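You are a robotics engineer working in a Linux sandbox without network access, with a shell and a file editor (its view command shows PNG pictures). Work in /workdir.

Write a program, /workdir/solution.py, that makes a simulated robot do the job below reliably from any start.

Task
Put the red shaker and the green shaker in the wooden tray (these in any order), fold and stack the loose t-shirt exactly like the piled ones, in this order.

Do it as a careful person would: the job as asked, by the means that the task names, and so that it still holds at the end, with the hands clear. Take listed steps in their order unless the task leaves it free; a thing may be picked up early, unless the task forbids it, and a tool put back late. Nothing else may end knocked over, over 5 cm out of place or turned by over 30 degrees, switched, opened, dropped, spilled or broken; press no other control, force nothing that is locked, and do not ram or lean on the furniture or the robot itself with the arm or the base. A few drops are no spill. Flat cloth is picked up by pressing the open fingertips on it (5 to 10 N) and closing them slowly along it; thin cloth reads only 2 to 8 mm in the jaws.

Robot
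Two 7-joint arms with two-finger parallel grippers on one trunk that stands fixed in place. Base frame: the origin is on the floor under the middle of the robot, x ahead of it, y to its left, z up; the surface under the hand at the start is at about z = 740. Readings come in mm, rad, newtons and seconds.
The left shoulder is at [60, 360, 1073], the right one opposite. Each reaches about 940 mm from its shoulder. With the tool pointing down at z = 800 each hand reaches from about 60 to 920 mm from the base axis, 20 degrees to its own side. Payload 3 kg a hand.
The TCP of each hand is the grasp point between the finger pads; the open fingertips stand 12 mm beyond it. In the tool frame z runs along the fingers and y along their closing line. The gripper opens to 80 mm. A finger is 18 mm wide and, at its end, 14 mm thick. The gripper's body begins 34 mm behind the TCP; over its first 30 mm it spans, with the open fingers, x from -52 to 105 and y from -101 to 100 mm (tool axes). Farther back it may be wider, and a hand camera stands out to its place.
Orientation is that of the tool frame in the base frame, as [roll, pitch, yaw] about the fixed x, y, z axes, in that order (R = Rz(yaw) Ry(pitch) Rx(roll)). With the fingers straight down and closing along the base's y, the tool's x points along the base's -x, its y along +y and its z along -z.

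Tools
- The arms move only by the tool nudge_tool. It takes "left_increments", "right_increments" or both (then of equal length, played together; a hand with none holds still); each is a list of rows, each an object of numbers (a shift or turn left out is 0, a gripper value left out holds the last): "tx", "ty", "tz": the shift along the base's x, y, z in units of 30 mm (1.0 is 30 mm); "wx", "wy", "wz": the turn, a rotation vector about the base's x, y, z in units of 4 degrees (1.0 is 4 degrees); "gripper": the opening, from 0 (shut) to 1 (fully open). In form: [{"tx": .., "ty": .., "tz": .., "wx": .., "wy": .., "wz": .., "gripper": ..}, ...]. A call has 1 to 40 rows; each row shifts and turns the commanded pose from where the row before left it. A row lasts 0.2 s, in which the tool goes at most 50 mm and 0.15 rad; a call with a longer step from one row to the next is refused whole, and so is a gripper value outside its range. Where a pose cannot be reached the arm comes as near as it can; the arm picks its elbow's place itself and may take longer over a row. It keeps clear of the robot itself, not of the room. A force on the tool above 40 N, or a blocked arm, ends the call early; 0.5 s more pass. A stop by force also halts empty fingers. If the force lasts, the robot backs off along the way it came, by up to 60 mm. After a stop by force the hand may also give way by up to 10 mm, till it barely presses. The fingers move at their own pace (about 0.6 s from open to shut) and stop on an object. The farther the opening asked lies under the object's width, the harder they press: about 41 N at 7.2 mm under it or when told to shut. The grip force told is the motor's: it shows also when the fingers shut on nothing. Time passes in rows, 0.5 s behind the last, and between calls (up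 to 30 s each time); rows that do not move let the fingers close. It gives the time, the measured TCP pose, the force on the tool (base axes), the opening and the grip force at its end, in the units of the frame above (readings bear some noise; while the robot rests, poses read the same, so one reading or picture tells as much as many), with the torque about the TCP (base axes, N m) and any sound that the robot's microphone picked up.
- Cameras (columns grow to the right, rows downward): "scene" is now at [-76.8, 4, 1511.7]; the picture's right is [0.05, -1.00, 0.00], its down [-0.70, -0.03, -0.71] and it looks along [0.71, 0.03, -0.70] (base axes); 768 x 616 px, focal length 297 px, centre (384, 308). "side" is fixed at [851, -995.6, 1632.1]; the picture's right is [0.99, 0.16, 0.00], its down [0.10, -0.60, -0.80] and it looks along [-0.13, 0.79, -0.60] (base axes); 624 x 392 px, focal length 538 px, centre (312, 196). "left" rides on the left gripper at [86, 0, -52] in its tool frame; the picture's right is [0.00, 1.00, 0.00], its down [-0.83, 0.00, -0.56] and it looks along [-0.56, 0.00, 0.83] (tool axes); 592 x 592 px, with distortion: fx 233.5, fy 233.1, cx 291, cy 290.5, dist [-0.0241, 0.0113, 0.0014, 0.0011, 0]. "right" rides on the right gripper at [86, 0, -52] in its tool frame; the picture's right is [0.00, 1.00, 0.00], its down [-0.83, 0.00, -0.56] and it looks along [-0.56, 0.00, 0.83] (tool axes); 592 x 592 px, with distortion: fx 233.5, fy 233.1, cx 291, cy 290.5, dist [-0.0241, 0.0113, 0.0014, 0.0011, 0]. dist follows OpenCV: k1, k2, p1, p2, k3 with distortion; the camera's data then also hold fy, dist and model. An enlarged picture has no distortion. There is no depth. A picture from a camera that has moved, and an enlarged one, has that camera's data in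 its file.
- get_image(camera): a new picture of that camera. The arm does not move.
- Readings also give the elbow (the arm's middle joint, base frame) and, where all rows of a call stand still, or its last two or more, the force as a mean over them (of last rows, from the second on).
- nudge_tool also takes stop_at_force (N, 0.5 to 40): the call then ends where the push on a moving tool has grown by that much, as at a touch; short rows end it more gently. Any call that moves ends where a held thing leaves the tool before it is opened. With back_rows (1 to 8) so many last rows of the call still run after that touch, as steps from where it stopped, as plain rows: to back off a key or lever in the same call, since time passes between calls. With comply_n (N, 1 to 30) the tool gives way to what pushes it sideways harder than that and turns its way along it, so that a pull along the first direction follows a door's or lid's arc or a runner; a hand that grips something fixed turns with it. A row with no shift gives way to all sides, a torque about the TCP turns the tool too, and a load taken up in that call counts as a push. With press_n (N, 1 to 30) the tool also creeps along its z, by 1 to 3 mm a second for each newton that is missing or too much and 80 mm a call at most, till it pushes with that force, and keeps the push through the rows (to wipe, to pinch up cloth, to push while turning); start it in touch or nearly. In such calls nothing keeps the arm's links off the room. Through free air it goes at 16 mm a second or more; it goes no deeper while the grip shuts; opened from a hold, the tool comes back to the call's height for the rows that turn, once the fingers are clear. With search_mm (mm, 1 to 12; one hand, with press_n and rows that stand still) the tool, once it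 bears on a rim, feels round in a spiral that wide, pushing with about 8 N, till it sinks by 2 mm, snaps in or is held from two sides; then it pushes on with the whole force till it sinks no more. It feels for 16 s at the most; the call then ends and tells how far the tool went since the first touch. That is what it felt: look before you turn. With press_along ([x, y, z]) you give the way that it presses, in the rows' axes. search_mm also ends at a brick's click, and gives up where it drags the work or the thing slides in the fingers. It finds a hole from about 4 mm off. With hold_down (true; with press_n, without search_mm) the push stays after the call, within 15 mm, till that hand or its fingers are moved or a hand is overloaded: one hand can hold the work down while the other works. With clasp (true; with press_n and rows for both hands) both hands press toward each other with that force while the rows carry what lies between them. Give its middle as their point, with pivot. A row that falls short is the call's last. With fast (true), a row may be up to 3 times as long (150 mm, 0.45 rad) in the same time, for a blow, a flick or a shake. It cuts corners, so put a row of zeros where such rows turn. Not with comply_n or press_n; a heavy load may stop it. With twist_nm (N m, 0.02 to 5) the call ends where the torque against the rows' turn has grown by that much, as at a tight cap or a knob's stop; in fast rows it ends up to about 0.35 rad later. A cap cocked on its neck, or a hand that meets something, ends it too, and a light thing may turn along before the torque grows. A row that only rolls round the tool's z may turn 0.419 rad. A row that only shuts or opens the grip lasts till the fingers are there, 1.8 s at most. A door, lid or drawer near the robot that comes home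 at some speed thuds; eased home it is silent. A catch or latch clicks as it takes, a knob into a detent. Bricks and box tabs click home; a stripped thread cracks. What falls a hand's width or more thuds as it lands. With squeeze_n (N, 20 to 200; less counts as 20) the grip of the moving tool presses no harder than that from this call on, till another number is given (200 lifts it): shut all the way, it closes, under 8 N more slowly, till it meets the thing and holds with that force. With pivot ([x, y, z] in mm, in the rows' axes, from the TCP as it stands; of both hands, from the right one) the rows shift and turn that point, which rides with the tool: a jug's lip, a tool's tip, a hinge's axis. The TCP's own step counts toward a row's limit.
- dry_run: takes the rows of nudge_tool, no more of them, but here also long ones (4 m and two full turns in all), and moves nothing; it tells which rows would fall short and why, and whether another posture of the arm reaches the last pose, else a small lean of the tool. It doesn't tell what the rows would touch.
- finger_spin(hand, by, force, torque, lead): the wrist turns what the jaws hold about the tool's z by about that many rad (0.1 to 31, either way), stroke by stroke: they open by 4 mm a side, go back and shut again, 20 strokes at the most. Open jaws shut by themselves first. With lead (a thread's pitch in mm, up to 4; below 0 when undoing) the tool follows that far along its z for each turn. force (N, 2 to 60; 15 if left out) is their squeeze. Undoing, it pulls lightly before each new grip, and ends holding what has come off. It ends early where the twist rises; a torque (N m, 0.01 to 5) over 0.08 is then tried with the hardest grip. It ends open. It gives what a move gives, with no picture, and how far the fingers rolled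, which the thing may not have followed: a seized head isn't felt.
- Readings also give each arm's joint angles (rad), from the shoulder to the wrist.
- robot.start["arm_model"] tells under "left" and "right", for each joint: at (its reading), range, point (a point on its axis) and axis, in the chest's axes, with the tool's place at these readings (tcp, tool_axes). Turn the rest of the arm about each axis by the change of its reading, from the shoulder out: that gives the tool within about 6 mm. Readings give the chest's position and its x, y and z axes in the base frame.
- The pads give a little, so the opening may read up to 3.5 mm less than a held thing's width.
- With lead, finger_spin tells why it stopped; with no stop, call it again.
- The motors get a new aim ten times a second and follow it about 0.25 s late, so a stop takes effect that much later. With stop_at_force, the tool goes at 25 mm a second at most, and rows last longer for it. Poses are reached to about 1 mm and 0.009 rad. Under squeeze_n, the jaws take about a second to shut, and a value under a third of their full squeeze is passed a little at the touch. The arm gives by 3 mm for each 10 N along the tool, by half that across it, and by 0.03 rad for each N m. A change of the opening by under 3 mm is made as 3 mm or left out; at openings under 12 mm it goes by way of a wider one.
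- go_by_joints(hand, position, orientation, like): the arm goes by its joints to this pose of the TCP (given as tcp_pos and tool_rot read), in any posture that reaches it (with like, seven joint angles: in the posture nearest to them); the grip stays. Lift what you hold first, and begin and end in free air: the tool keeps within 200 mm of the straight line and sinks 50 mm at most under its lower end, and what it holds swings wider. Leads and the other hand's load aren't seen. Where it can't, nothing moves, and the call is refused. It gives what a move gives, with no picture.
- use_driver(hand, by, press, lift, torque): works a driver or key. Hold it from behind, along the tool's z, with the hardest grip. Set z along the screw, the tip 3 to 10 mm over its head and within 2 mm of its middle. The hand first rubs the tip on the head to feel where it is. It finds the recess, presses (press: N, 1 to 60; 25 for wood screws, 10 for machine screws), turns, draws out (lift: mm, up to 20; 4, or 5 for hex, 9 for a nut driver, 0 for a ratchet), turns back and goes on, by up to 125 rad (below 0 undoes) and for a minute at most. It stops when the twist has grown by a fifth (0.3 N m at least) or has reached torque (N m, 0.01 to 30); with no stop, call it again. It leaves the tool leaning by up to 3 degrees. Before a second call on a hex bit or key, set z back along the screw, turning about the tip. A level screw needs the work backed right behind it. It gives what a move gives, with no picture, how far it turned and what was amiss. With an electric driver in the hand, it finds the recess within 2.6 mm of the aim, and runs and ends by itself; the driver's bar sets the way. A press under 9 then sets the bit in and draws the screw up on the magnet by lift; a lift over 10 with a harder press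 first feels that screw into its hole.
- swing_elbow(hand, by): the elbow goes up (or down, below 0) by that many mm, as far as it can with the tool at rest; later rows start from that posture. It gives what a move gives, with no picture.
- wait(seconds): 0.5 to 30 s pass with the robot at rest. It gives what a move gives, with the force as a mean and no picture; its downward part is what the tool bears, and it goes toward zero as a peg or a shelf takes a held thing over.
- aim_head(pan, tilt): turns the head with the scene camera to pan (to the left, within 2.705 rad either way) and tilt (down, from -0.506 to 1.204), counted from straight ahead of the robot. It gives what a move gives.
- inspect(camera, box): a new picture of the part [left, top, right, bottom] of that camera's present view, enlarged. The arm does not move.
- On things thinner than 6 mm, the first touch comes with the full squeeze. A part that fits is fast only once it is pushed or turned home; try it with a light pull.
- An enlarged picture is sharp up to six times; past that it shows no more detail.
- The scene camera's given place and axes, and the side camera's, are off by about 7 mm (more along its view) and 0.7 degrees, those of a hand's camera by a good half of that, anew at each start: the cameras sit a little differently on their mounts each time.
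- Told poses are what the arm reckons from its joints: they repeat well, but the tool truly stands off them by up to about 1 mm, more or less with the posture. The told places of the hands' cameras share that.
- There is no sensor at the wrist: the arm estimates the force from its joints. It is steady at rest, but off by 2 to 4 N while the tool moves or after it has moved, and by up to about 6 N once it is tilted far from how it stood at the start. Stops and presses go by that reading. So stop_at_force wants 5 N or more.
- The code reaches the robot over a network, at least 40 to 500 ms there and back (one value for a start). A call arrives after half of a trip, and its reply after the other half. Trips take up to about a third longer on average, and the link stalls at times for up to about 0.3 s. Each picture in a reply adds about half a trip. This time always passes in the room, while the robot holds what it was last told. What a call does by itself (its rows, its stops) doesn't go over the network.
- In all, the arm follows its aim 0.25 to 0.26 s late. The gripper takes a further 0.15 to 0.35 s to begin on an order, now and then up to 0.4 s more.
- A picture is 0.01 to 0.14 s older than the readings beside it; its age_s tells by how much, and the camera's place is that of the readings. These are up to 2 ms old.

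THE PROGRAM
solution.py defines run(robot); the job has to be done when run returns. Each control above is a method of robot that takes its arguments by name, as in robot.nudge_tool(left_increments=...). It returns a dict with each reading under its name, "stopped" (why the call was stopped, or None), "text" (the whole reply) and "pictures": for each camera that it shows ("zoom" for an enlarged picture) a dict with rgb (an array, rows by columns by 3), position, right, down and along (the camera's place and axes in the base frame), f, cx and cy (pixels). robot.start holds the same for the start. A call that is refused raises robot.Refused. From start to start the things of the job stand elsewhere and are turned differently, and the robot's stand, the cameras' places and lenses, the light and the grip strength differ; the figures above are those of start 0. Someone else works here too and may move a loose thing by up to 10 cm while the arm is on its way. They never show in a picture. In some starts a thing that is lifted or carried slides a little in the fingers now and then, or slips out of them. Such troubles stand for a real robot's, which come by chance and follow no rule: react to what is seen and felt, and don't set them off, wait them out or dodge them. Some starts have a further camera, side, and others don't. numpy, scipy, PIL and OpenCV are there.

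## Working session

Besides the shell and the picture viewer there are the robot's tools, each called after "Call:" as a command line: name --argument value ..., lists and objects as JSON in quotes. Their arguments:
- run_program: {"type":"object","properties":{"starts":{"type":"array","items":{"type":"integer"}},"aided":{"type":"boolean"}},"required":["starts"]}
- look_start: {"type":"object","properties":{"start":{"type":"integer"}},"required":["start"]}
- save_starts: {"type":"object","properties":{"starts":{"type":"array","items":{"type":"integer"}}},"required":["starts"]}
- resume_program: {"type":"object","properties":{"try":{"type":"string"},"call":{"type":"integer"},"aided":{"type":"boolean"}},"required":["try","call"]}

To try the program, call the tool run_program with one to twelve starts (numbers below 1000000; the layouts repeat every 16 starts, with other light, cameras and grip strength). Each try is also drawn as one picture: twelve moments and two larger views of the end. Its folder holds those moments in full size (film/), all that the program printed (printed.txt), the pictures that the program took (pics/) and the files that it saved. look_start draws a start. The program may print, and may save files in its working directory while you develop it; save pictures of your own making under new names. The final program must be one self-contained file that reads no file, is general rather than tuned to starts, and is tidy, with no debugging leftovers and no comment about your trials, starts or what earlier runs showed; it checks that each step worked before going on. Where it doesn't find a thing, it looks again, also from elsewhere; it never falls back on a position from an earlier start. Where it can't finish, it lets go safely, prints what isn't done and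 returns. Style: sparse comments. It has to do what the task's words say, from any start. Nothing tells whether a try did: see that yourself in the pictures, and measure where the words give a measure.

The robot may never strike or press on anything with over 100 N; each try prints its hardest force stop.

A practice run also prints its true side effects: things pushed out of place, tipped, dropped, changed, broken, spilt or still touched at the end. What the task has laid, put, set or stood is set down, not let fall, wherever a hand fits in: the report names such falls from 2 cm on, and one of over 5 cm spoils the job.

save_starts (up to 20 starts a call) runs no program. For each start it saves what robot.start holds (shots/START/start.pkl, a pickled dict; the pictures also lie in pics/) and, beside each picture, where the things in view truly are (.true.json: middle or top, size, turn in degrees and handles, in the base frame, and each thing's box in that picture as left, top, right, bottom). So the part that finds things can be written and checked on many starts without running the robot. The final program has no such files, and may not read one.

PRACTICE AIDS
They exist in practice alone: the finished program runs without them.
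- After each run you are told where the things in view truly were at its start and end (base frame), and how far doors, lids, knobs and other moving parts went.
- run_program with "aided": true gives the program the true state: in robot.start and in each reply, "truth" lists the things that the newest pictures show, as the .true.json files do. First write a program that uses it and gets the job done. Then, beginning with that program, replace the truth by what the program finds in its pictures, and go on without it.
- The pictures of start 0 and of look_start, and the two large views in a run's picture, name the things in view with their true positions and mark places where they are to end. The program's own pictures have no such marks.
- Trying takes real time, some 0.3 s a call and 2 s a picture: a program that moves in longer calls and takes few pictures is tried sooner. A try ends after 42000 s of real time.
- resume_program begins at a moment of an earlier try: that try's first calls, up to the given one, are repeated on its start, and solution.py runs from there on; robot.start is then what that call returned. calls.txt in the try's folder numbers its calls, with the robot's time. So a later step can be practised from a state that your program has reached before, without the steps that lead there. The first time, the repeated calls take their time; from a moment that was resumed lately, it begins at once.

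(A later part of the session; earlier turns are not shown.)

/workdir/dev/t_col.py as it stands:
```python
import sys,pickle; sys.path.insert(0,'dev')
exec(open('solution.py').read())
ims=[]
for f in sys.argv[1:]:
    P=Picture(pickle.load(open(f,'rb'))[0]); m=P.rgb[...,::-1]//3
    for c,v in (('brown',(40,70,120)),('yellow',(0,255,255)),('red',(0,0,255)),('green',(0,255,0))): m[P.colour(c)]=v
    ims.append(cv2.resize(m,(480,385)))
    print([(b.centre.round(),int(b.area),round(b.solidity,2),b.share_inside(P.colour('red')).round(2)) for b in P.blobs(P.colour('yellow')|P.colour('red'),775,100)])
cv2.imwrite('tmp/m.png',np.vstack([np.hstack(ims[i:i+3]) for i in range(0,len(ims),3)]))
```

View /workdir/tmp/m.png

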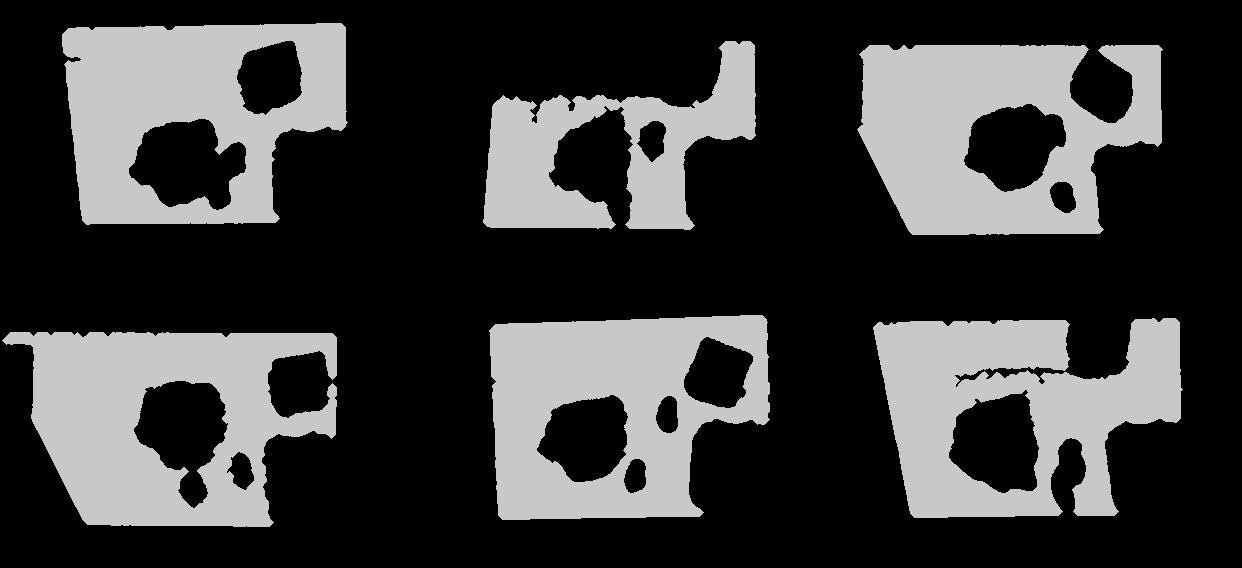

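Call:
run_program --starts '[2,6,9,12,15,20]' --aided true

```text
start 2: the program ran to its end; ended at 146 s after 67 calls; force stops 0; side effects: none; picture: runs/006_start2/film.png
truly, at the start (base frame, mm): red shaker middle [563.0, 45.0, 760.0], turned -14.0 degrees; shaker tray top [855.0, -146.0, 745.0], turned -122.0 degrees; green shaker middle [845.0, 221.0, 760.0], turned 94.0 degrees; yellow t-shirt middle [656.0, 278.0, 766.0], its own corners (two of the hem, then the upper outer ends) [[674.0, 275.0, 741.0], [632.0, 326.0, 741.0], [604.0, 358.0, 745.0], [733.0, 216.0, 741.0]], the middle of its top edge [637.0, 392.0, 741.0], 24% lying open; folded yellow t-shirt middle [600.0, -149.0, 771.0], turned -90.0 degrees; folded yellow t-shirt middle [610.0, -147.0, 750.0], turned -93.0 degrees; pickup ring middle [625.0, -335.0, 744.0], turned -90.0 degrees; gold pickup middle [760.0, -335.0, 752.0], turned -90.0 degrees; wooden tray middle [855.0, -146.0, 757.0], turned -122.0 degrees; tension nut middle [599.0, 698.0, 818.0], turned -90.0 degrees; pickup ring middle [625.0, -420.0, 744.0], turned -90.0 degrees; black pickup middle [760.0, -420.0, 752.0], turned -90.0 degrees
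truly, at the end (base frame, mm): red shaker middle [877.0, -108.0, 764.0], turned 99.0 degrees; shaker tray top [855.0, -145.0, 745.0], turned -122.0 degrees; green shaker middle [842.0, -166.0, 764.0], turned -80.0 degrees; yellow t-shirt middle [656.0, 278.0, 766.0], its own corners (two of the hem, then the upper outer ends) [[674.0, 275.0, 741.0], [632.0, 326.0, 741.0], [604.0, 358.0, 745.0], [733.0, 216.0, 741.0]], the middle of its top edge [637.0, 392.0, 741.0], 24% lying open; tension nut middle [599.0, 698.0, 818.0], turned -90.0 degrees

start 6: the program ran to its end; ended at 101 s after 54 calls; force stops 0; side effects: none; picture: runs/006_start6/film.png
truly, at the start (base frame, mm): red shaker middle [771.0, 68.0, 760.0], turned 60.0 degrees; shaker tray top [897.0, -81.0, 745.0], turned -123.0 degrees; green shaker middle [571.0, 43.0, 760.0], turned 69.0 degrees; yellow t-shirt middle [722.0, 197.0, 766.0], its own corners (two of the hem, then the upper outer ends) [[740.0, 190.0, 741.0], [706.0, 248.0, 741.0], [684.0, 284.0, 745.0], [788.0, 123.0, 741.0]], the middle of its top edge [722.0, 312.0, 741.0], 24% lying open; folded yellow t-shirt middle [599.0, -158.0, 771.0], turned -85.0 degrees; folded yellow t-shirt middle [611.0, -151.0, 750.0], turned -88.0 degrees; pickup ring middle [625.0, -335.0, 744.0], turned -90.0 degrees; pickup ring middle [625.0, -420.0, 744.0], turned -90.0 degrees; gold pickup middle [760.0, -335.0, 752.0], turned -90.0 degrees
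truly, at the end (base frame, mm): red shaker middle [869.0, -114.0, 764.0], turned 147.0 degrees; shaker tray top [896.0, -81.0, 745.0], turned -123.0 degrees; green shaker middle [907.0, -58.0, 764.0], turned 121.0 degrees; yellow t-shirt middle [722.0, 197.0, 765.0], its own corners (two of the hem, then the upper outer ends) [[740.0, 190.0, 741.0], [706.0, 248.0, 741.0], [684.0, 284.0, 745.0], [788.0, 123.0, 741.0]], the middle of its top edge [722.0, 312.0, 741.0], 24% lying open; tension nut middle [599.0, 698.0, 818.0], turned -90.0 degrees

start 9: the program ran to its end; ended at 348 s after 180 calls; force stops 0; side effects: shaker green was dropped, not set down; picture: runs/006_start9/film.png
truly, at the start (base frame, mm): red shaker middle [636.0, -18.0, 760.0], turned 80.0 degrees; shaker tray top [948.0, -215.0, 745.0], turned -89.0 degrees; green shaker middle [563.0, 34.0, 760.0], turned 107.0 degrees; yellow t-shirt middle [699.0, 143.0, 766.0], its own corners (two of the hem, then the upper outer ends) [[714.0, 131.0, 741.0], [699.0, 196.0, 741.0], [689.0, 237.0, 745.0], [740.0, 53.0, 741.0]], the middle of its top edge [733.0, 253.0, 741.0], 23% lying open; folded yellow t-shirt middle [595.0, -228.0, 771.0], turned -85.0 degrees; folded yellow t-shirt middle [607.0, -221.0, 750.0], turned -88.0 degrees; pickup ring middle [625.0, -435.0, 744.0], turned -90.0 degrees
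truly, at the end (base frame, mm): red shaker middle [945.0, -125.0, 764.0], turned 96.0 degrees; shaker tray top [957.0, -152.0, 745.0], turned -104.0 degrees; green shaker middle [876.0, -155.0, 759.0], turned -69.0 degrees; yellow t-shirt middle [699.0, 143.0, 766.0], its own corners (two of the hem, then the upper outer ends) [[714.0, 131.0, 741.0], [699.0, 196.0, 741.0], [689.0, 237.0, 745.0], [740.0, 53.0, 741.0]], the middle of its top edge [733.0, 253.0, 741.0], 23% lying open; folded yellow t-shirt middle [595.0, -228.0, 771.0], turned -85.0 degrees; gold pickup middle [760.0, -435.0, 752.0], turned -90.0 degrees; folded yellow t-shirt middle [607.0, -221.0, 750.0], turned -88.0 degrees; pickup ring middle [625.0, -435.0, 744.0], turned -90.0 degrees; black pickup middle [760.0, -520.0, 752.0], turned -90.0 degrees; pickup ring middle [625.0, -520.0, 744.0], turned -90.0 degrees; wooden tray middle [957.0, -152.0, 757.0], turned -104.0 degrees; tension nut middle [599.0, 599.0, 818.0], turned -90.0 degrees

start 12: the program ran to its end; ended at 114 s after 53 calls; force stops 0; side effects: none; picture: runs/006_start12/film.png
truly, at the start (base frame, mm): red shaker middle [566.0, 47.0, 760.0], turned 44.0 degrees; shaker tray top [903.0, -127.0, 745.0], turned -53.0 degrees; green shaker middle [711.0, -68.0, 760.0], turned 83.0 degrees; yellow t-shirt middle [713.0, 175.0, 766.0], its own corners (two of the hem, then the upper outer ends) [[727.0, 162.0, 741.0], [718.0, 228.0, 741.0], [711.0, 270.0, 745.0], [746.0, 82.0, 741.0]], the middle of its top edge [757.0, 281.0, 741.0], 24% lying open; folded yellow t-shirt middle [604.0, -262.0, 771.0], turned -89.0 degrees; folded yellow t-shirt middle [614.0, -258.0, 750.0], turned -91.0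 degrees; pickup ring middle [625.0, -435.0, 744.0], turned -90.0 degrees; gold pickup middle [760.0, -435.0, 752.0], turned -90.0 degrees; pickup ring middle [625.0, -520.0, 744.0], turned -90.0 degrees; black pickup middle [760.0, -520.0, 752.0], turned -90.0 degrees; tension nut middle [599.0, 599.0, 818.0], turned -90.0 degrees
truly, at the end (base frame, mm): red shaker middle [887.0, -110.0, 764.0], turned 103.0 degrees; shaker tray top [903.0, -127.0, 745.0], turned -53.0 degrees; green shaker middle [925.0, -136.0, 764.0], turned 114.0 degrees; yellow t-shirt middle [713.0, 175.0, 766.0], its own corners (two of the hem, then the upper outer ends) [[727.0, 162.0, 741.0], [718.0, 228.0, 741.0], [711.0, 270.0, 745.0], [746.0, 82.0, 741.0]], the middle of its top edge [757.0, 281.0, 741.0], 24% lying open; tension nut middle [599.0, 599.0, 818.0], turned -90.0 degrees

start 15: the program ran to its end; ended at 111 s after 54 calls; force stops 2, the hardest at 102 N; side effects: shaker red was dropped, not set down; shaker green was dropped, not set down; red shaker was let fall 7 cm into its place; green shaker was let fall 5 cm into its place; picture: runs/006_start15/film.png
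truly, at the start (base frame, mm): red shaker middle [491.0, -185.0, 760.0], turned -65.0 degrees; shaker tray top [801.0, -275.0, 745.0], turned -95.0 degrees; green shaker middle [412.0, -153.0, 760.0], turned 4.0 degrees; yellow t-shirt middle [540.0, 32.0, 766.0], its own corners (two of the hem, then the upper outer ends) [[558.0, 26.0, 741.0], [521.0, 82.0, 741.0], [497.0, 116.0, 745.0], [610.0, -38.0, 741.0]], the middle of its top edge [533.0, 146.0, 741.0], 24% lying open; folded yellow t-shirt middle [451.0, -403.0, 771.0], turned -84.0 degrees; folded yellow t-shirt middle [463.0, -394.0, 750.0], turned -87.0 degrees; gold pickup middle [610.0, -585.0, 752.0], turned -90.0 degrees; wooden tray middle [801.0, -275.0, 757.0], turned -95.0 degrees; pickup ring middle [475.0, -585.0, 744.0], turned -90.0 degrees; tension nut middle [449.0, 449.0, 818.0], turned -90.0 degrees
truly, at the end (base frame, mm): red shaker middle [799.0, -320.0, 764.0], turned -70.0 degrees; shaker tray top [801.0, -270.0, 745.0], turned -96.0 degrees; green shaker middle [795.0, -257.0, 764.0], turned -81.0 degrees; yellow t-shirt middle [540.0, 32.0, 766.0], its own corners (two of the hem, then the upper outer ends) [[558.0, 26.0, 741.0], [521.0, 82.0, 741.0], [497.0, 116.0, 745.0], [610.0, -38.0, 741.0]], the middle of its top edge [533.0, 146.0, 741.0], 24% lying open; tension nut middle [449.0, 449.0, 818.0], turned -90.0 degrees; drum hoop middle [510.0, 535.0, 806.0], turned -90.0 degrees; mesh head middle [499.0, 535.0, 800.0], turned -90.0 degrees; pickup ring middle [475.0, -585.0, 744.0], turned -90.0 degrees; scrap tray middle [424.0, 735.0, 755.0], turned -90.0 degrees; pickup ring middle [475.0, -670.0, 744.0], turned -90.0 degrees; folded yellow t-shirt middle [451.0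, -403.0, 771.0], turned -84.0 degrees; folded yellow t-shirt middle [463.0, -394.0, 750.0], turned -87.0 degrees

start 20: the program crashed; ended at 12 s after 8 calls; force stops 0; side effects: none; picture: runs/006_start20/film.png
truly, at the start (base frame, mm): red shaker middle [440.0, -247.0, 760.0], turned 49.0 degrees; shaker tray top [828.0, -458.0, 745.0], turned -97.0 degrees; green shaker middle [636.0, -346.0, 760.0], turned 76.0 degrees; yellow t-shirt middle [580.0, -176.0, 766.0], its own corners (two of the hem, then the upper outer ends) [[599.0, -180.0, 741.0], [555.0, -129.0, 741.0], [527.0, -98.0, 745.0], [659.0, -236.0, 741.0]], the middle of its top edge [558.0, -63.0, 741.0], 24% lying open; folded yellow t-shirt middle [506.0, -555.0, 771.0], turned -89.0 degrees; folded yellow t-shirt middle [516.0, -551.0, 750.0], turned -92.0 degrees; tension nut middle [499.0, 299.0, 818.0], turned -90.0 degrees; pickup ring middle [525.0, -735.0, 744.0], turned -90.0 degrees; gold pickup middle [660.0, -735.0, 752.0], turned -90.0 degrees
truly, at the end (base frame, mm): red shaker middle [440.0, -247.0, 760.0], turned 49.0 degrees; shaker tray top [828.0, -458.0, 745.0], turned -97.0 degrees; green shaker middle [636.0, -346.0, 760.0], turned 76.0 degrees; yellow t-shirt middle [580.0, -176.0, 766.0], its own corners (two of the hem, then the upper outer ends) [[599.0, -180.0, 741.0], [555.0, -129.0, 741.0], [527.0, -98.0, 745.0], [659.0, -236.0, 741.0]], the middle of its top edge [558.0, -63.0, 741.0], 24% lying open; folded yellow t-shirt middle [506.0, -555.0, 771.0], turned -89.0 degrees; scrap tray middle [474.0, 585.0, 755.0], turned -90.0 degrees; folded yellow t-shirt middle [516.0, -551.0, 750.0], turned -92.0 degrees; drum hoop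 middle [560.0, 385.0, 806.0], turned -90.0 degrees; pickup ring middle [525.0, -735.0, 744.0], turned -90.0 degrees; mesh head middle [549.0, 385.0, 800.0], turned -90.0 degrees
Traceback (most recent call last):
  File "solution.py", line 759, in run
    b.survey()
    ~~~~~~~~^^
  File "solution.py", line 556, in survey
    raise Trouble('the pile and the loose t-shirt were not found')
<run_path>.Trouble: the pile and the loose t-shirt were not found
```

```bash
cd /workdir; for d in runs/006*; do echo $d; grep -v "\] p[0-9]" $d/log.txt | grep -v "calib\|\] egg " | cut -c1-190; done
```

```text
runs/006_start12
[29.9|85] left told [580.61 -74.99 732.     0.     0.     0.  ] found [ 0.99  0.39 20.    0.   -0.   -0.  ] stopped in row 12 (left hand): the force on the tool changed by as much as was ask
[29.9|85] touch left [581.6 -74.6 752.    0.   -0.   -0. ] [2.  1.5 1.7] 1.2
[39.7|110] right told [580.61 -74.99 732.     0.     0.     0.  ] found [ 0.49 -0.51 20.1  -0.   -0.01 -0.  ] stopped in row 12 (right hand): the force on the tool changed by as much as was 
[39.7|110] touch right [581.1  -75.5  752.1   -0.    -0.01  -0.  ] [0.3 0.8 0.2] 0.8
[41.3|114] {'left': np.float64(752.15), 'right': np.float64(752.1)}
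[44.9|125] eggs {'red': array([560.18,  42.99]), 'green': array([709.85, -71.46])} tray [ 899.73 -129.17] 2.200469598696445 inside []
[57.5|160] gripped 40.9 22.4
[62.3|180] tray [ 900.91 -127.85] 2.2108825362649664 [73.2  53.89] other None 6.414251215590728 [ 915.99 -141.43  779.97    3.28    0.61    0.08]
[67.1|195] release at [0. 0. 0. 0. 0. 0.] [0.2 0.6 0.2] 40.9
[76.7|222] eggs {'red': array([560.29,  43.01]), 'green': array([ 933.07, -136.31])} tray [ 899.73 -128.48] 2.2039991287052896 inside ['green']
[82.1|234] right told [560.29  43.01 890.     0.     0.     0.  ] found [ 0.91 -0.71  3.1   0.    0.    0.  ] None []
[94.7|271] gripped 40.6 22.0
[99.4|291] tray [ 901.5  -126.86] 2.2132918102823833 [73.36 54.02] other [ 927.28 -133.9 ] 3.146260051060501 [ 872.95 -121.49  772.93    3.54    0.4     0.17]
[104.9|310] release at [0. 0. 0. 0. 0. 0.] [0.1 1.3 0.4] 40.6
[113.7|337] eggs {'red': array([ 886.84, -113.11]), 'green': array([ 939.15, -138.32])} tray [ 899.88 -128.58] 2.204204283896805 inside ['red', 'green']
[113.7|337] left over []
runs/006_start15
[34.1|96] left told [401.52 224.81 732.     0.     0.     0.  ] found [ 1.08 -0.21 20.4   0.    0.    0.  ] stopped in row 12 (left hand): the force on the tool changed by as much as was ask
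[34.1|96] touch left [402.6 224.6 752.4   0.    0.    0. ] [ 1.3  0.  -0.9] -1.6
[43.1|119] right told [ 620.52 -240.19  732.      0.      0.      0.  ] found [ 0.18  0.09 20.4   0.01 -0.    0.  ] stopped in row 12 (right hand): the force on the tool changed by as much a
[43.1|119] touch right [ 620.7  -240.1   752.4     0.01   -0.      0.  ] [-0.5 -1.3  2. ] -1.9
[44.9|123] {'left': np.float64(752.61), 'right': np.float64(753.5699999999999)}
[48.2|134] eggs {'red': array([ 487.3 , -181.74]), 'green': array([ 407.66, -152.79])} tray [ 798.81 -274.14] 1.4938215581773695 inside []
[62.2|172] gripped 40.7 21.5
[66.0|188] tray not seen well from the hand
[66.0|191] tray [ 798.81 -274.14] 1.4938215581773695 [74.77 53.28] other None 9.079423564584493 [ 801.58 -238.24  772.      1.42    0.      0.  ]
[69.1|198] right told [ 801.58 -238.24  814.      1.42    0.      0.  ] found [-7.38 -0.86 31.   -0.01  0.02  0.01] stopped in row 5 (right hand): the force on the tool passed its limit at 1
[69.1|198] release at [-7.38 -0.86 73.   -0.01  0.02  0.01] [-0.3 -2.9  1.7] 40.4
[72.2|208] right told [ 801.58 -238.24  845.      1.42    0.      0.  ] found [-1.78 -0.56 25.3   0.    0.02  0.  ] stopped in row 8 (right hand): the force on the tool passed its limit at 8
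[76.8|222] eggs {'red': array([ 805.92, -318.96]), 'green': array([ 407.52, -152.65])} tray [ 798.74 -269.63] 1.4826296592944717 inside ['red']
[92.6|264] gripped 40.5 21.2
[96.7|282] tray not seen well from the hand
[96.7|285] tray [ 798.74 -269.63] 1.4826296592944717 [74.01 53.68] other [ 805.92 -318.96] 6.137670860898745 [ 785.65 -247.39  772.      3.      0.      0.  ]
[99.8|292] right told [ 785.65 -247.39  814.      3.      0.      0.  ] found [ 1.45 -0.01 11.   -0.01  0.07 -0.01] None []
[101.3|298] right told [ 785.65 -247.39  772.      3.      0.      0.  ] found [ 3.35  0.19 50.9  -0.01  0.09 -0.01] stopped in row 1 (right hand): the force on the tool changed by as much a
[101.3|298] release at [ 3.35  0.19 50.9  -0.01  0.09 -0.01] [-1.6 -1.8  5.2] 40.5
[109.8|326] eggs {'red': array([ 805.69, -319.36]), 'green': array([ 798.46, -257.03])} tray [ 798.43 -269.8 ] 1.4835017092417042 inside ['red', 'green']
[109.8|326] left over []
runs/006_start2
[31.8|89] left told [709.97  63.74 732.     0.     0.     0.  ] found [-0.27  0.06 21.3   0.    0.   -0.  ] stopped in row 12 (left hand): the force on the tool changed by as much as was ask
[31.8|89] touch left [709.7  63.8 753.3   0.    0.   -0. ] [ 0.2 -1.1  1.9] 0.8
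[41.7|114] right told [700.97  30.74 732.     0.     0.     0.  ] found [ 1.83 -0.64 20.6   0.    0.   -0.  ] stopped in row 13 (right hand): the force on the tool changed by as much as was 
[41.7|114] touch right [702.8  30.1 752.6   0.    0.   -0. ] [ 2.2 -0.1  0.8] 0.9
[43.4|119] {'left': np.float64(753.63), 'right': np.float64(752.6)}
[47.6|132] eggs {'red': array([555.33,  44.88]), 'green': array([841.87, 218.96])} tray [ 855. -145.] 1.018338908330412 inside []
[64.3|177] gripped 40.3 26.3
[68.2|193] tray not seen well from the hand
[68.2|196] tray [ 855. -145.] 1.018338908330412 [73.88 53.39] other None 9.389058057862046 [ 872.55 -115.38  772.93    3.8     0.35    0.27]
[73.5|212] release at [0. 0. 0. 0. 0. 0.] [1.  0.1 3.9] 40.3
[83.6|241] eggs {'red': array([ 880.76, -108.34]), 'green': array([841.66, 218.9 ])} tray [ 855.31 -144.84] 1.0194662659318703 inside ['red']
[98.2|282] gripped 40.5 25.5
[104.7|305] release at [0. 0. 0. 0. 0. 0.] [-0.4 -1.4  1. ] 40.5
[111.6|326] eggs {'red': array([ 881.11, -108.44]), 'green': array([680.83,  41.78])} tray [ 855.48 -144.96] 1.0217518437882793 inside ['red']
[116.5|337] right told [680.83  41.78 890.     0.     0.     0.  ] found [-1.13  3.12 -1.7  -0.   -0.   -0.  ] None []
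[125.5|361] gripped 38.3 24.9
[131.0|385] tray not seen well from the hand
[131.0|388] tray [ 855.48 -144.96] 1.0217518437882793 [74.02 53.45] other [ 881.11 -108.44] 5.74949692911727 [ 840.43 -168.39  772.36    3.54    0.24    0.1 ]
[136.3|409] release at [0. 0. 0. 0. 0. 0.] [2.9 0.6 1. ] 38.3
[145.3|442] eggs {'red': array([ 881.34, -107.7 ]), 'green': array([ 852.71, -164.86])} tray [ 854.97 -144.74] 1.0187573614633454 inside ['red', 'green']
[145.3|442] left over []
runs/006_start20
runs/006_start6
[25.7|81] left told [552.94 334.54 732.     0.     0.     0.  ] found [ 1.06  0.36 20.2   0.    0.   -0.  ] stopped in row 13 (left hand): the force on the tool changed by as much as was ask
[25.7|81] touch left [554.  334.9 752.2   0.    0.   -0. ] [-0.1  0.4  1.4] 0.6
[35.0|106] right told [525.94 133.54 732.     0.     0.     0.  ] found [ 1.46  0.36 20.6  -0.   -0.    0.  ] stopped in row 12 (right hand): the force on the tool changed by as much as was 
[35.0|106] touch right [527.4 133.9 752.6  -0.   -0.    0. ] [0.4 0.6 0.8] -0.1
[36.4|110] {'left': np.float64(752.44), 'right': np.float64(752.87)}
[40.6|123] eggs {'red': array([766.67,  64.01]), 'green': array([569.4 ,  41.31])} tray [895.1  -81.05] 0.986769711655488 inside []
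[52.0|208] gripped 40.8 22.0
[58.4|246] tray [896.89 -81.36] 0.9860671547375763 [73.21 53.72] other None 6.114412970246984 [ 875.74 -112.48  772.93    3.86    0.33    0.29]
[62.5|261] release at [0. 0. 0. 0. 0. 0.] [0.4 0.8 3.2] 40.8
[71.7|288] eggs {'red': array([ 877.65, -111.66]), 'green': array([569.23,  41.38])} tray [894.82 -81.64] 0.9861329798134375 inside ['red']
[82.7|322] gripped 41.0 21.9
[88.2|344] right told [ 772.34 -143.54  867.93    3.59    0.39    0.19] found [-1.34  4.64  4.07 -0.06 -0.01 -0.03] None ['right hand out of reach, approached as far as the arm can: row 17 (
[88.2|346] tray not seen well from the hand
[88.2|348] tray [894.82 -81.64] 0.9861329798134375 [73.8  53.51] other [ 871.76 -111.56] 0.4516825447980979 [894.27 -69.04 779.97   3.46   0.58   0.19]
[92.8|363] release at [0. 0. 0. 0. 0. 0.] [1.4 1.1 0.4] 41.0
[101.3|387] eggs {'red': array([ 878.43, -111.88]), 'green': array([916.26, -57.19])} tray [894.11 -81.58] 0.9906882047761933 inside ['red', 'green']
[101.3|387] left over []
runs/006_start9
[29.5|82] left told [554.19 299.53 732.     0.     0.     0.  ] found [ 0.61  1.47 20.2   0.   -0.    0.  ] stopped in row 11 (left hand): the force on the tool changed by as much as was ask
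[29.5|82] touch left [554.8 301.  752.2   0.   -0.    0. ] [0.4 0.9 0.2] -1.1
[39.0|106] right told [755.19 -78.47 732.     0.     0.     0.  ] found [-1.59  1.17 20.2   0.    0.   -0.  ] stopped in row 13 (right hand): the force on the tool changed by as much as was 
[39.0|106] touch right [753.6 -77.3 752.2   0.    0.   -0. ] [-1.2  0.2 -0.5] -0.3
[40.5|110] {'left': np.float64(752.59), 'right': np.float64(752.2)}
[44.4|122] eggs {'red': array([632.73, -21.4 ]), 'green': array([563.37,  31.18])} tray [ 944.71 -215.39] 1.5874243913225705 inside []
[56.0|154] gripped 40.5 19.5
[61.3|175] tray [ 945.81 -215.4 ] 1.5893704808571891 [72.76 54.03] other None 4.910877184310658 [ 928.13 -194.76  779.97    3.17    0.61    0.02]
[66.1|191] release at [0. 0. 0. 0. 0. 0.] [ 0.3  0.3 -1.2] 40.5
[74.5|214] eggs {'red': array([ 952.48, -191.03]), 'green': array([563.22,  31.16])} tray [ 944.32 -215.82] 1.5895560694984225 inside ['red']
[88.2|252] gripped 40.8 20.2
[92.7|270] right told [ 818.69 -253.34  874.97    3.56    0.56    0.25] found [-48.19  55.54  -3.17  -0.34  -0.11  -0.06] None ['right hand out of reach, approached as far as the arm can: ro
[92.7|273] tray not seen well from the hand
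[92.7|275] tray [ 944.32 -215.82] 1.5895560694984225 [74.52 51.38] other [ 942.03 -188.82] -1.0501762470532419 [ 930.82 -241.25  779.97    3.7     0.52    0.32]
[94.5|279] right told [ 930.82 -241.25  821.97    3.7     0.52    0.32] found [-149.12   42.75   49.43   -0.44   -0.08   -0.13] None ['right hand out of reach, approached as far as the arm c
[95.6|283] right told [ 930.82 -241.25  779.97    3.7     0.52    0.32] found [-139.02   40.35   86.23   -0.42   -0.08   -0.13] None ['right hand out of reach, approached as far as the arm c
[95.6|283] release at [-139.02   40.35   86.23   -0.42   -0.08   -0.13] [ 0.5 -0.2 -0.6] 40.8
[98.3|292] right told [ 930.82 -241.25  845.      3.7     0.52    0.32] found [-111.62   35.45   55.9    -0.35   -0.07   -0.13] None ['right hand out of reach, approached as far as the arm c
[117.0|345] eggs {'red': array([ 958.53, -190.69]), 'green': array([ 866.26, -157.38])} tray [ 944.32 -215.82] 1.5895560694984225 inside ['red']
[124.8|365] right told [ 865.22 -158.79  764.88    0.83    0.24    0.06] found [ 1.78  0.99 13.42 -0.01  0.03 -0.02] None []
[126.5|371] right told [ 865.22 -158.79  764.88    0.83    0.24    0.06] found [ 3.38  1.59 16.12  0.    0.03 -0.01] None []
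[126.5|371] gripped 35.4 20.1
[127.8|376] right told [ 865.22 -158.79  849.88    0.83    0.24    0.06] found [ -0.12   0.59 -18.88  -0.     0.     0.  ] stopped in row 4 (right hand): the held thing left the tool; the co
[144.5|430] eggs {'red': array([ 953.32, -179.37]), 'green': array([ 866.06, -155.48])} tray [ 944.32 -215.82] 1.5895560694984225 inside ['red']
[152.5|455] right told [ 864.88 -156.72  764.88    0.78    0.24    0.06] found [ 2.12  0.82 14.62  0.    0.03 -0.02] None []
[154.7|465] right told [ 864.88 -156.72  764.88    0.78    0.24    0.06] found [ 3.12  1.12 15.12  0.    0.02 -0.01] None []
[154.7|465] gripped 34.2 19.9
[156.4|473] right told [ 864.88 -156.72  849.88    0.78    0.24    0.06] found [ -0.08   0.32 -15.58   0.     0.    -0.  ] stopped in row 4 (right hand): the held thing left the tool; the co
[173.7|524] eggs {'red': array([ 962.25, -169.5 ]), 'green': array([ 876.32, -146.8 ])} tray [ 944.32 -215.82] 1.5895560694984225 inside ['red']
[181.4|545] right told [ 874.51 -147.46  764.79    0.57    0.31    0.08] found [ 1.49  1.16 14.51 -0.01  0.03 -0.02] None []
[183.3|551] right told [ 874.51 -147.46  764.79    0.57    0.31    0.08] found [ 3.49  2.16 16.11  0.    0.03 -0.01] None []
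[183.3|551] gripped 36.6 19.7
[184.7|555] right told [ 874.51 -147.46  849.79    0.57    0.31    0.08] found [ -0.91   0.56 -21.49   0.    -0.     0.  ] stopped in row 4 (right hand): the held thing left the tool; the co
[202.0|603] eggs {'red': array([ 961.25, -161.82]), 'green': array([ 878.76, -145.44])} tray [ 944.32 -215.82] 1.5895560694984225 inside ['red']
[209.8|630] right told [ 877.36 -146.19  764.76    0.63    0.34    0.09] found [ 1.24  1.49 16.54  0.    0.03 -0.03] None []
[211.5|637] right told [ 877.36 -146.19  764.76    0.63    0.34    0.09] found [ 3.84  1.19 18.94  0.01  0.02 -0.01] None []
[211.5|637] gripped 34.8 19.9
[212.9|643] right told [ 877.36 -146.19  849.76    0.63    0.34    0.09] found [ -0.66   0.09 -29.36   0.    -0.     0.01] stopped in row 4 (right hand): the held thing left the tool; the co
[229.6|701] eggs {'red': array([ 965.62, -154.48]), 'green': array([ 883.03, -145.  ])} tray [ 944.32 -215.82] 1.5895560694984225 inside ['red']
[237.1|719] right told [ 881.61 -145.23  764.72    0.63    0.36    0.09] found [ 0.99  1.53 16.38  0.    0.03 -0.03] None []
[239.1|726] right told [ 881.61 -145.23  764.72    0.63    0.36    0.09] found [ 2.79  2.33 18.98  0.01  0.03 -0.02] None []
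[239.1|726] gripped 34.8 20.0
[240.5|731] right told [ 881.61 -145.23  849.72    0.63    0.36    0.09] found [ -1.21   0.53 -15.02  -0.    -0.    -0.  ] stopped in row 4 (right hand): the held thing left the tool; the co
[257.0|777] eggs {'red': array([ 968.17, -144.18]), 'green': array([ 877.6 , -143.49])} tray [ 944.32 -215.82] 1.5895560694984225 inside ['red']
[265.0|807] right told [ 876.   -144.44  764.76    0.68    0.34    0.09] found [ 0.7   0.24 16.04 -0.    0.03 -0.03] None []
[269.9|839] right told [ 876.   -144.44  764.76    0.68    0.34    0.09] found [ 3.4   0.34 19.44  0.01  0.02 -0.01] None []
[269.9|839] gripped 33.0 20.3
[271.2|850] right told [ 876.   -144.44  849.76    0.68    0.34    0.09] found [ -0.6   -1.66 -22.56   0.    -0.     0.  ] stopped in row 4 (right hand): the held thing left the tool; the co
[287.9|926] eggs {'red': array([ 961.74, -128.74]), 'green': array([ 870.57, -157.83])} tray [ 944.32 -215.82] 1.5895560694984225 inside []
[291.4|941] right told [ 961.74 -128.74  890.      0.      0.39    0.1 ] found [-60.84 -44.76  39.2   -0.    -0.1   -0.03] None ['right hand out of reach, approached as far as the arm can: r
[293.5|952] right told [ 950.97 -124.87  859.68    3.05    0.39    0.1 ] found [-47.97 -44.43  62.82  -2.78  -0.09  -0.03] None ['right hand out of reach, approached as far as the arm can: r
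[296.0|965] right told [ 951.22 -124.32  764.68    3.08    0.39    0.1 ] found [-45.62 -41.08 145.12  -2.49  -0.07  -0.02] None ['right hand out of reach, approached as far as the arm can: r
[298.3|973] gripped 0.0 10.9
[317.5|1065] eggs {'red': array([ 961.84, -128.71]), 'green': array([ 870.56, -157.91])} tray [ 944.32 -215.82] 1.5895560694984225 inside []
[321.1|1078] right told [ 961.84 -128.71  890.      0.      0.39    0.1 ] found [-59.04 -43.19  36.7   -0.    -0.09  -0.03] None ['right hand out of reach, approached as far as the arm can: 
[323.6|1091] right told [ 951.11 -124.84  859.68    3.08    0.39    0.1 ] found [-46.71 -43.86  61.52  -2.81  -0.08  -0.02] None ['right hand out of reach, approached as far as the arm can: 
[325.7|1103] right told [ 950.29 -124.45  764.68    3.09    0.39    0.1 ] found [-44.89 -41.25 148.02  -2.62  -0.08  -0.03] None ['right hand out of reach, approached as far as the arm can: 
[327.6|1111] gripped 0.0 14.0
[347.2|1203] eggs {'red': array([ 961.68, -128.56]), 'green': array([ 870.51, -157.77])} tray [ 944.32 -215.82] 1.5895560694984225 inside []
[347.2|1203] left over ['red', 'green']
```

```bash
cd /workdir; grep "out of reach" runs/006_start9/log.txt runs/006_start6/log.txt | sed 's/.*as far as the arm can//' | sed -n '1,3p;$p' | cut -c1-260; ls runs/006_start15/film; python3 dev/t_col.py runs/006_start20/p0{1,2,3}.pkl >/dev/null; cp tmp/m.png tmp/m1.png; python3 - <<'EOF'
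import cv2,numpy as np,glob
a=cv2.imread('/workdir/tmp/m1.png')[:,:480]; b=cv2.resize(cv2.imread('/workdir/runs/006_start20/p01.jpg'),(480,385))
fs=sorted(glob.glob('/workdir/runs/006_start15/film/*'))
c=cv2.imread([f for f in fs if int(f.split('_')[-1][:-5])>=66][0]); c=cv2.resize(c,(int(c.shape[1]*385/c.shape[0]),385))
cv2.imwrite('/workdir/tmp/m.png',np.hstack([a,b,c]))
EOF
```

```text
: row 11 (row 11: joint 3, 7 at its end (1 is at the shoulder); short by 15.0 mm and 0.07 rad)']
: row 1 (row 1: joint 3, 7 at its end (1 is at the shoulder); short by 22.0 mm and 0.07 rad)']
: row 1 (row 1: joint 3, 7 at its end (1 is at the shoulder); short by 34.0 mm and 0.087 rad)']
: row 17 (row 17: joint 3, 7 at its end (1 is at the shoulder); short by 6.0 mm and 0.052 rad)']
00_0s.png
01_6s.png
02_11s.png
03_24s.png
04_40s.png
05_48s.png
06_62s.png
07_69s.png
08_88s.png
09_98s.png
10_104s.png
11_111s.png
```

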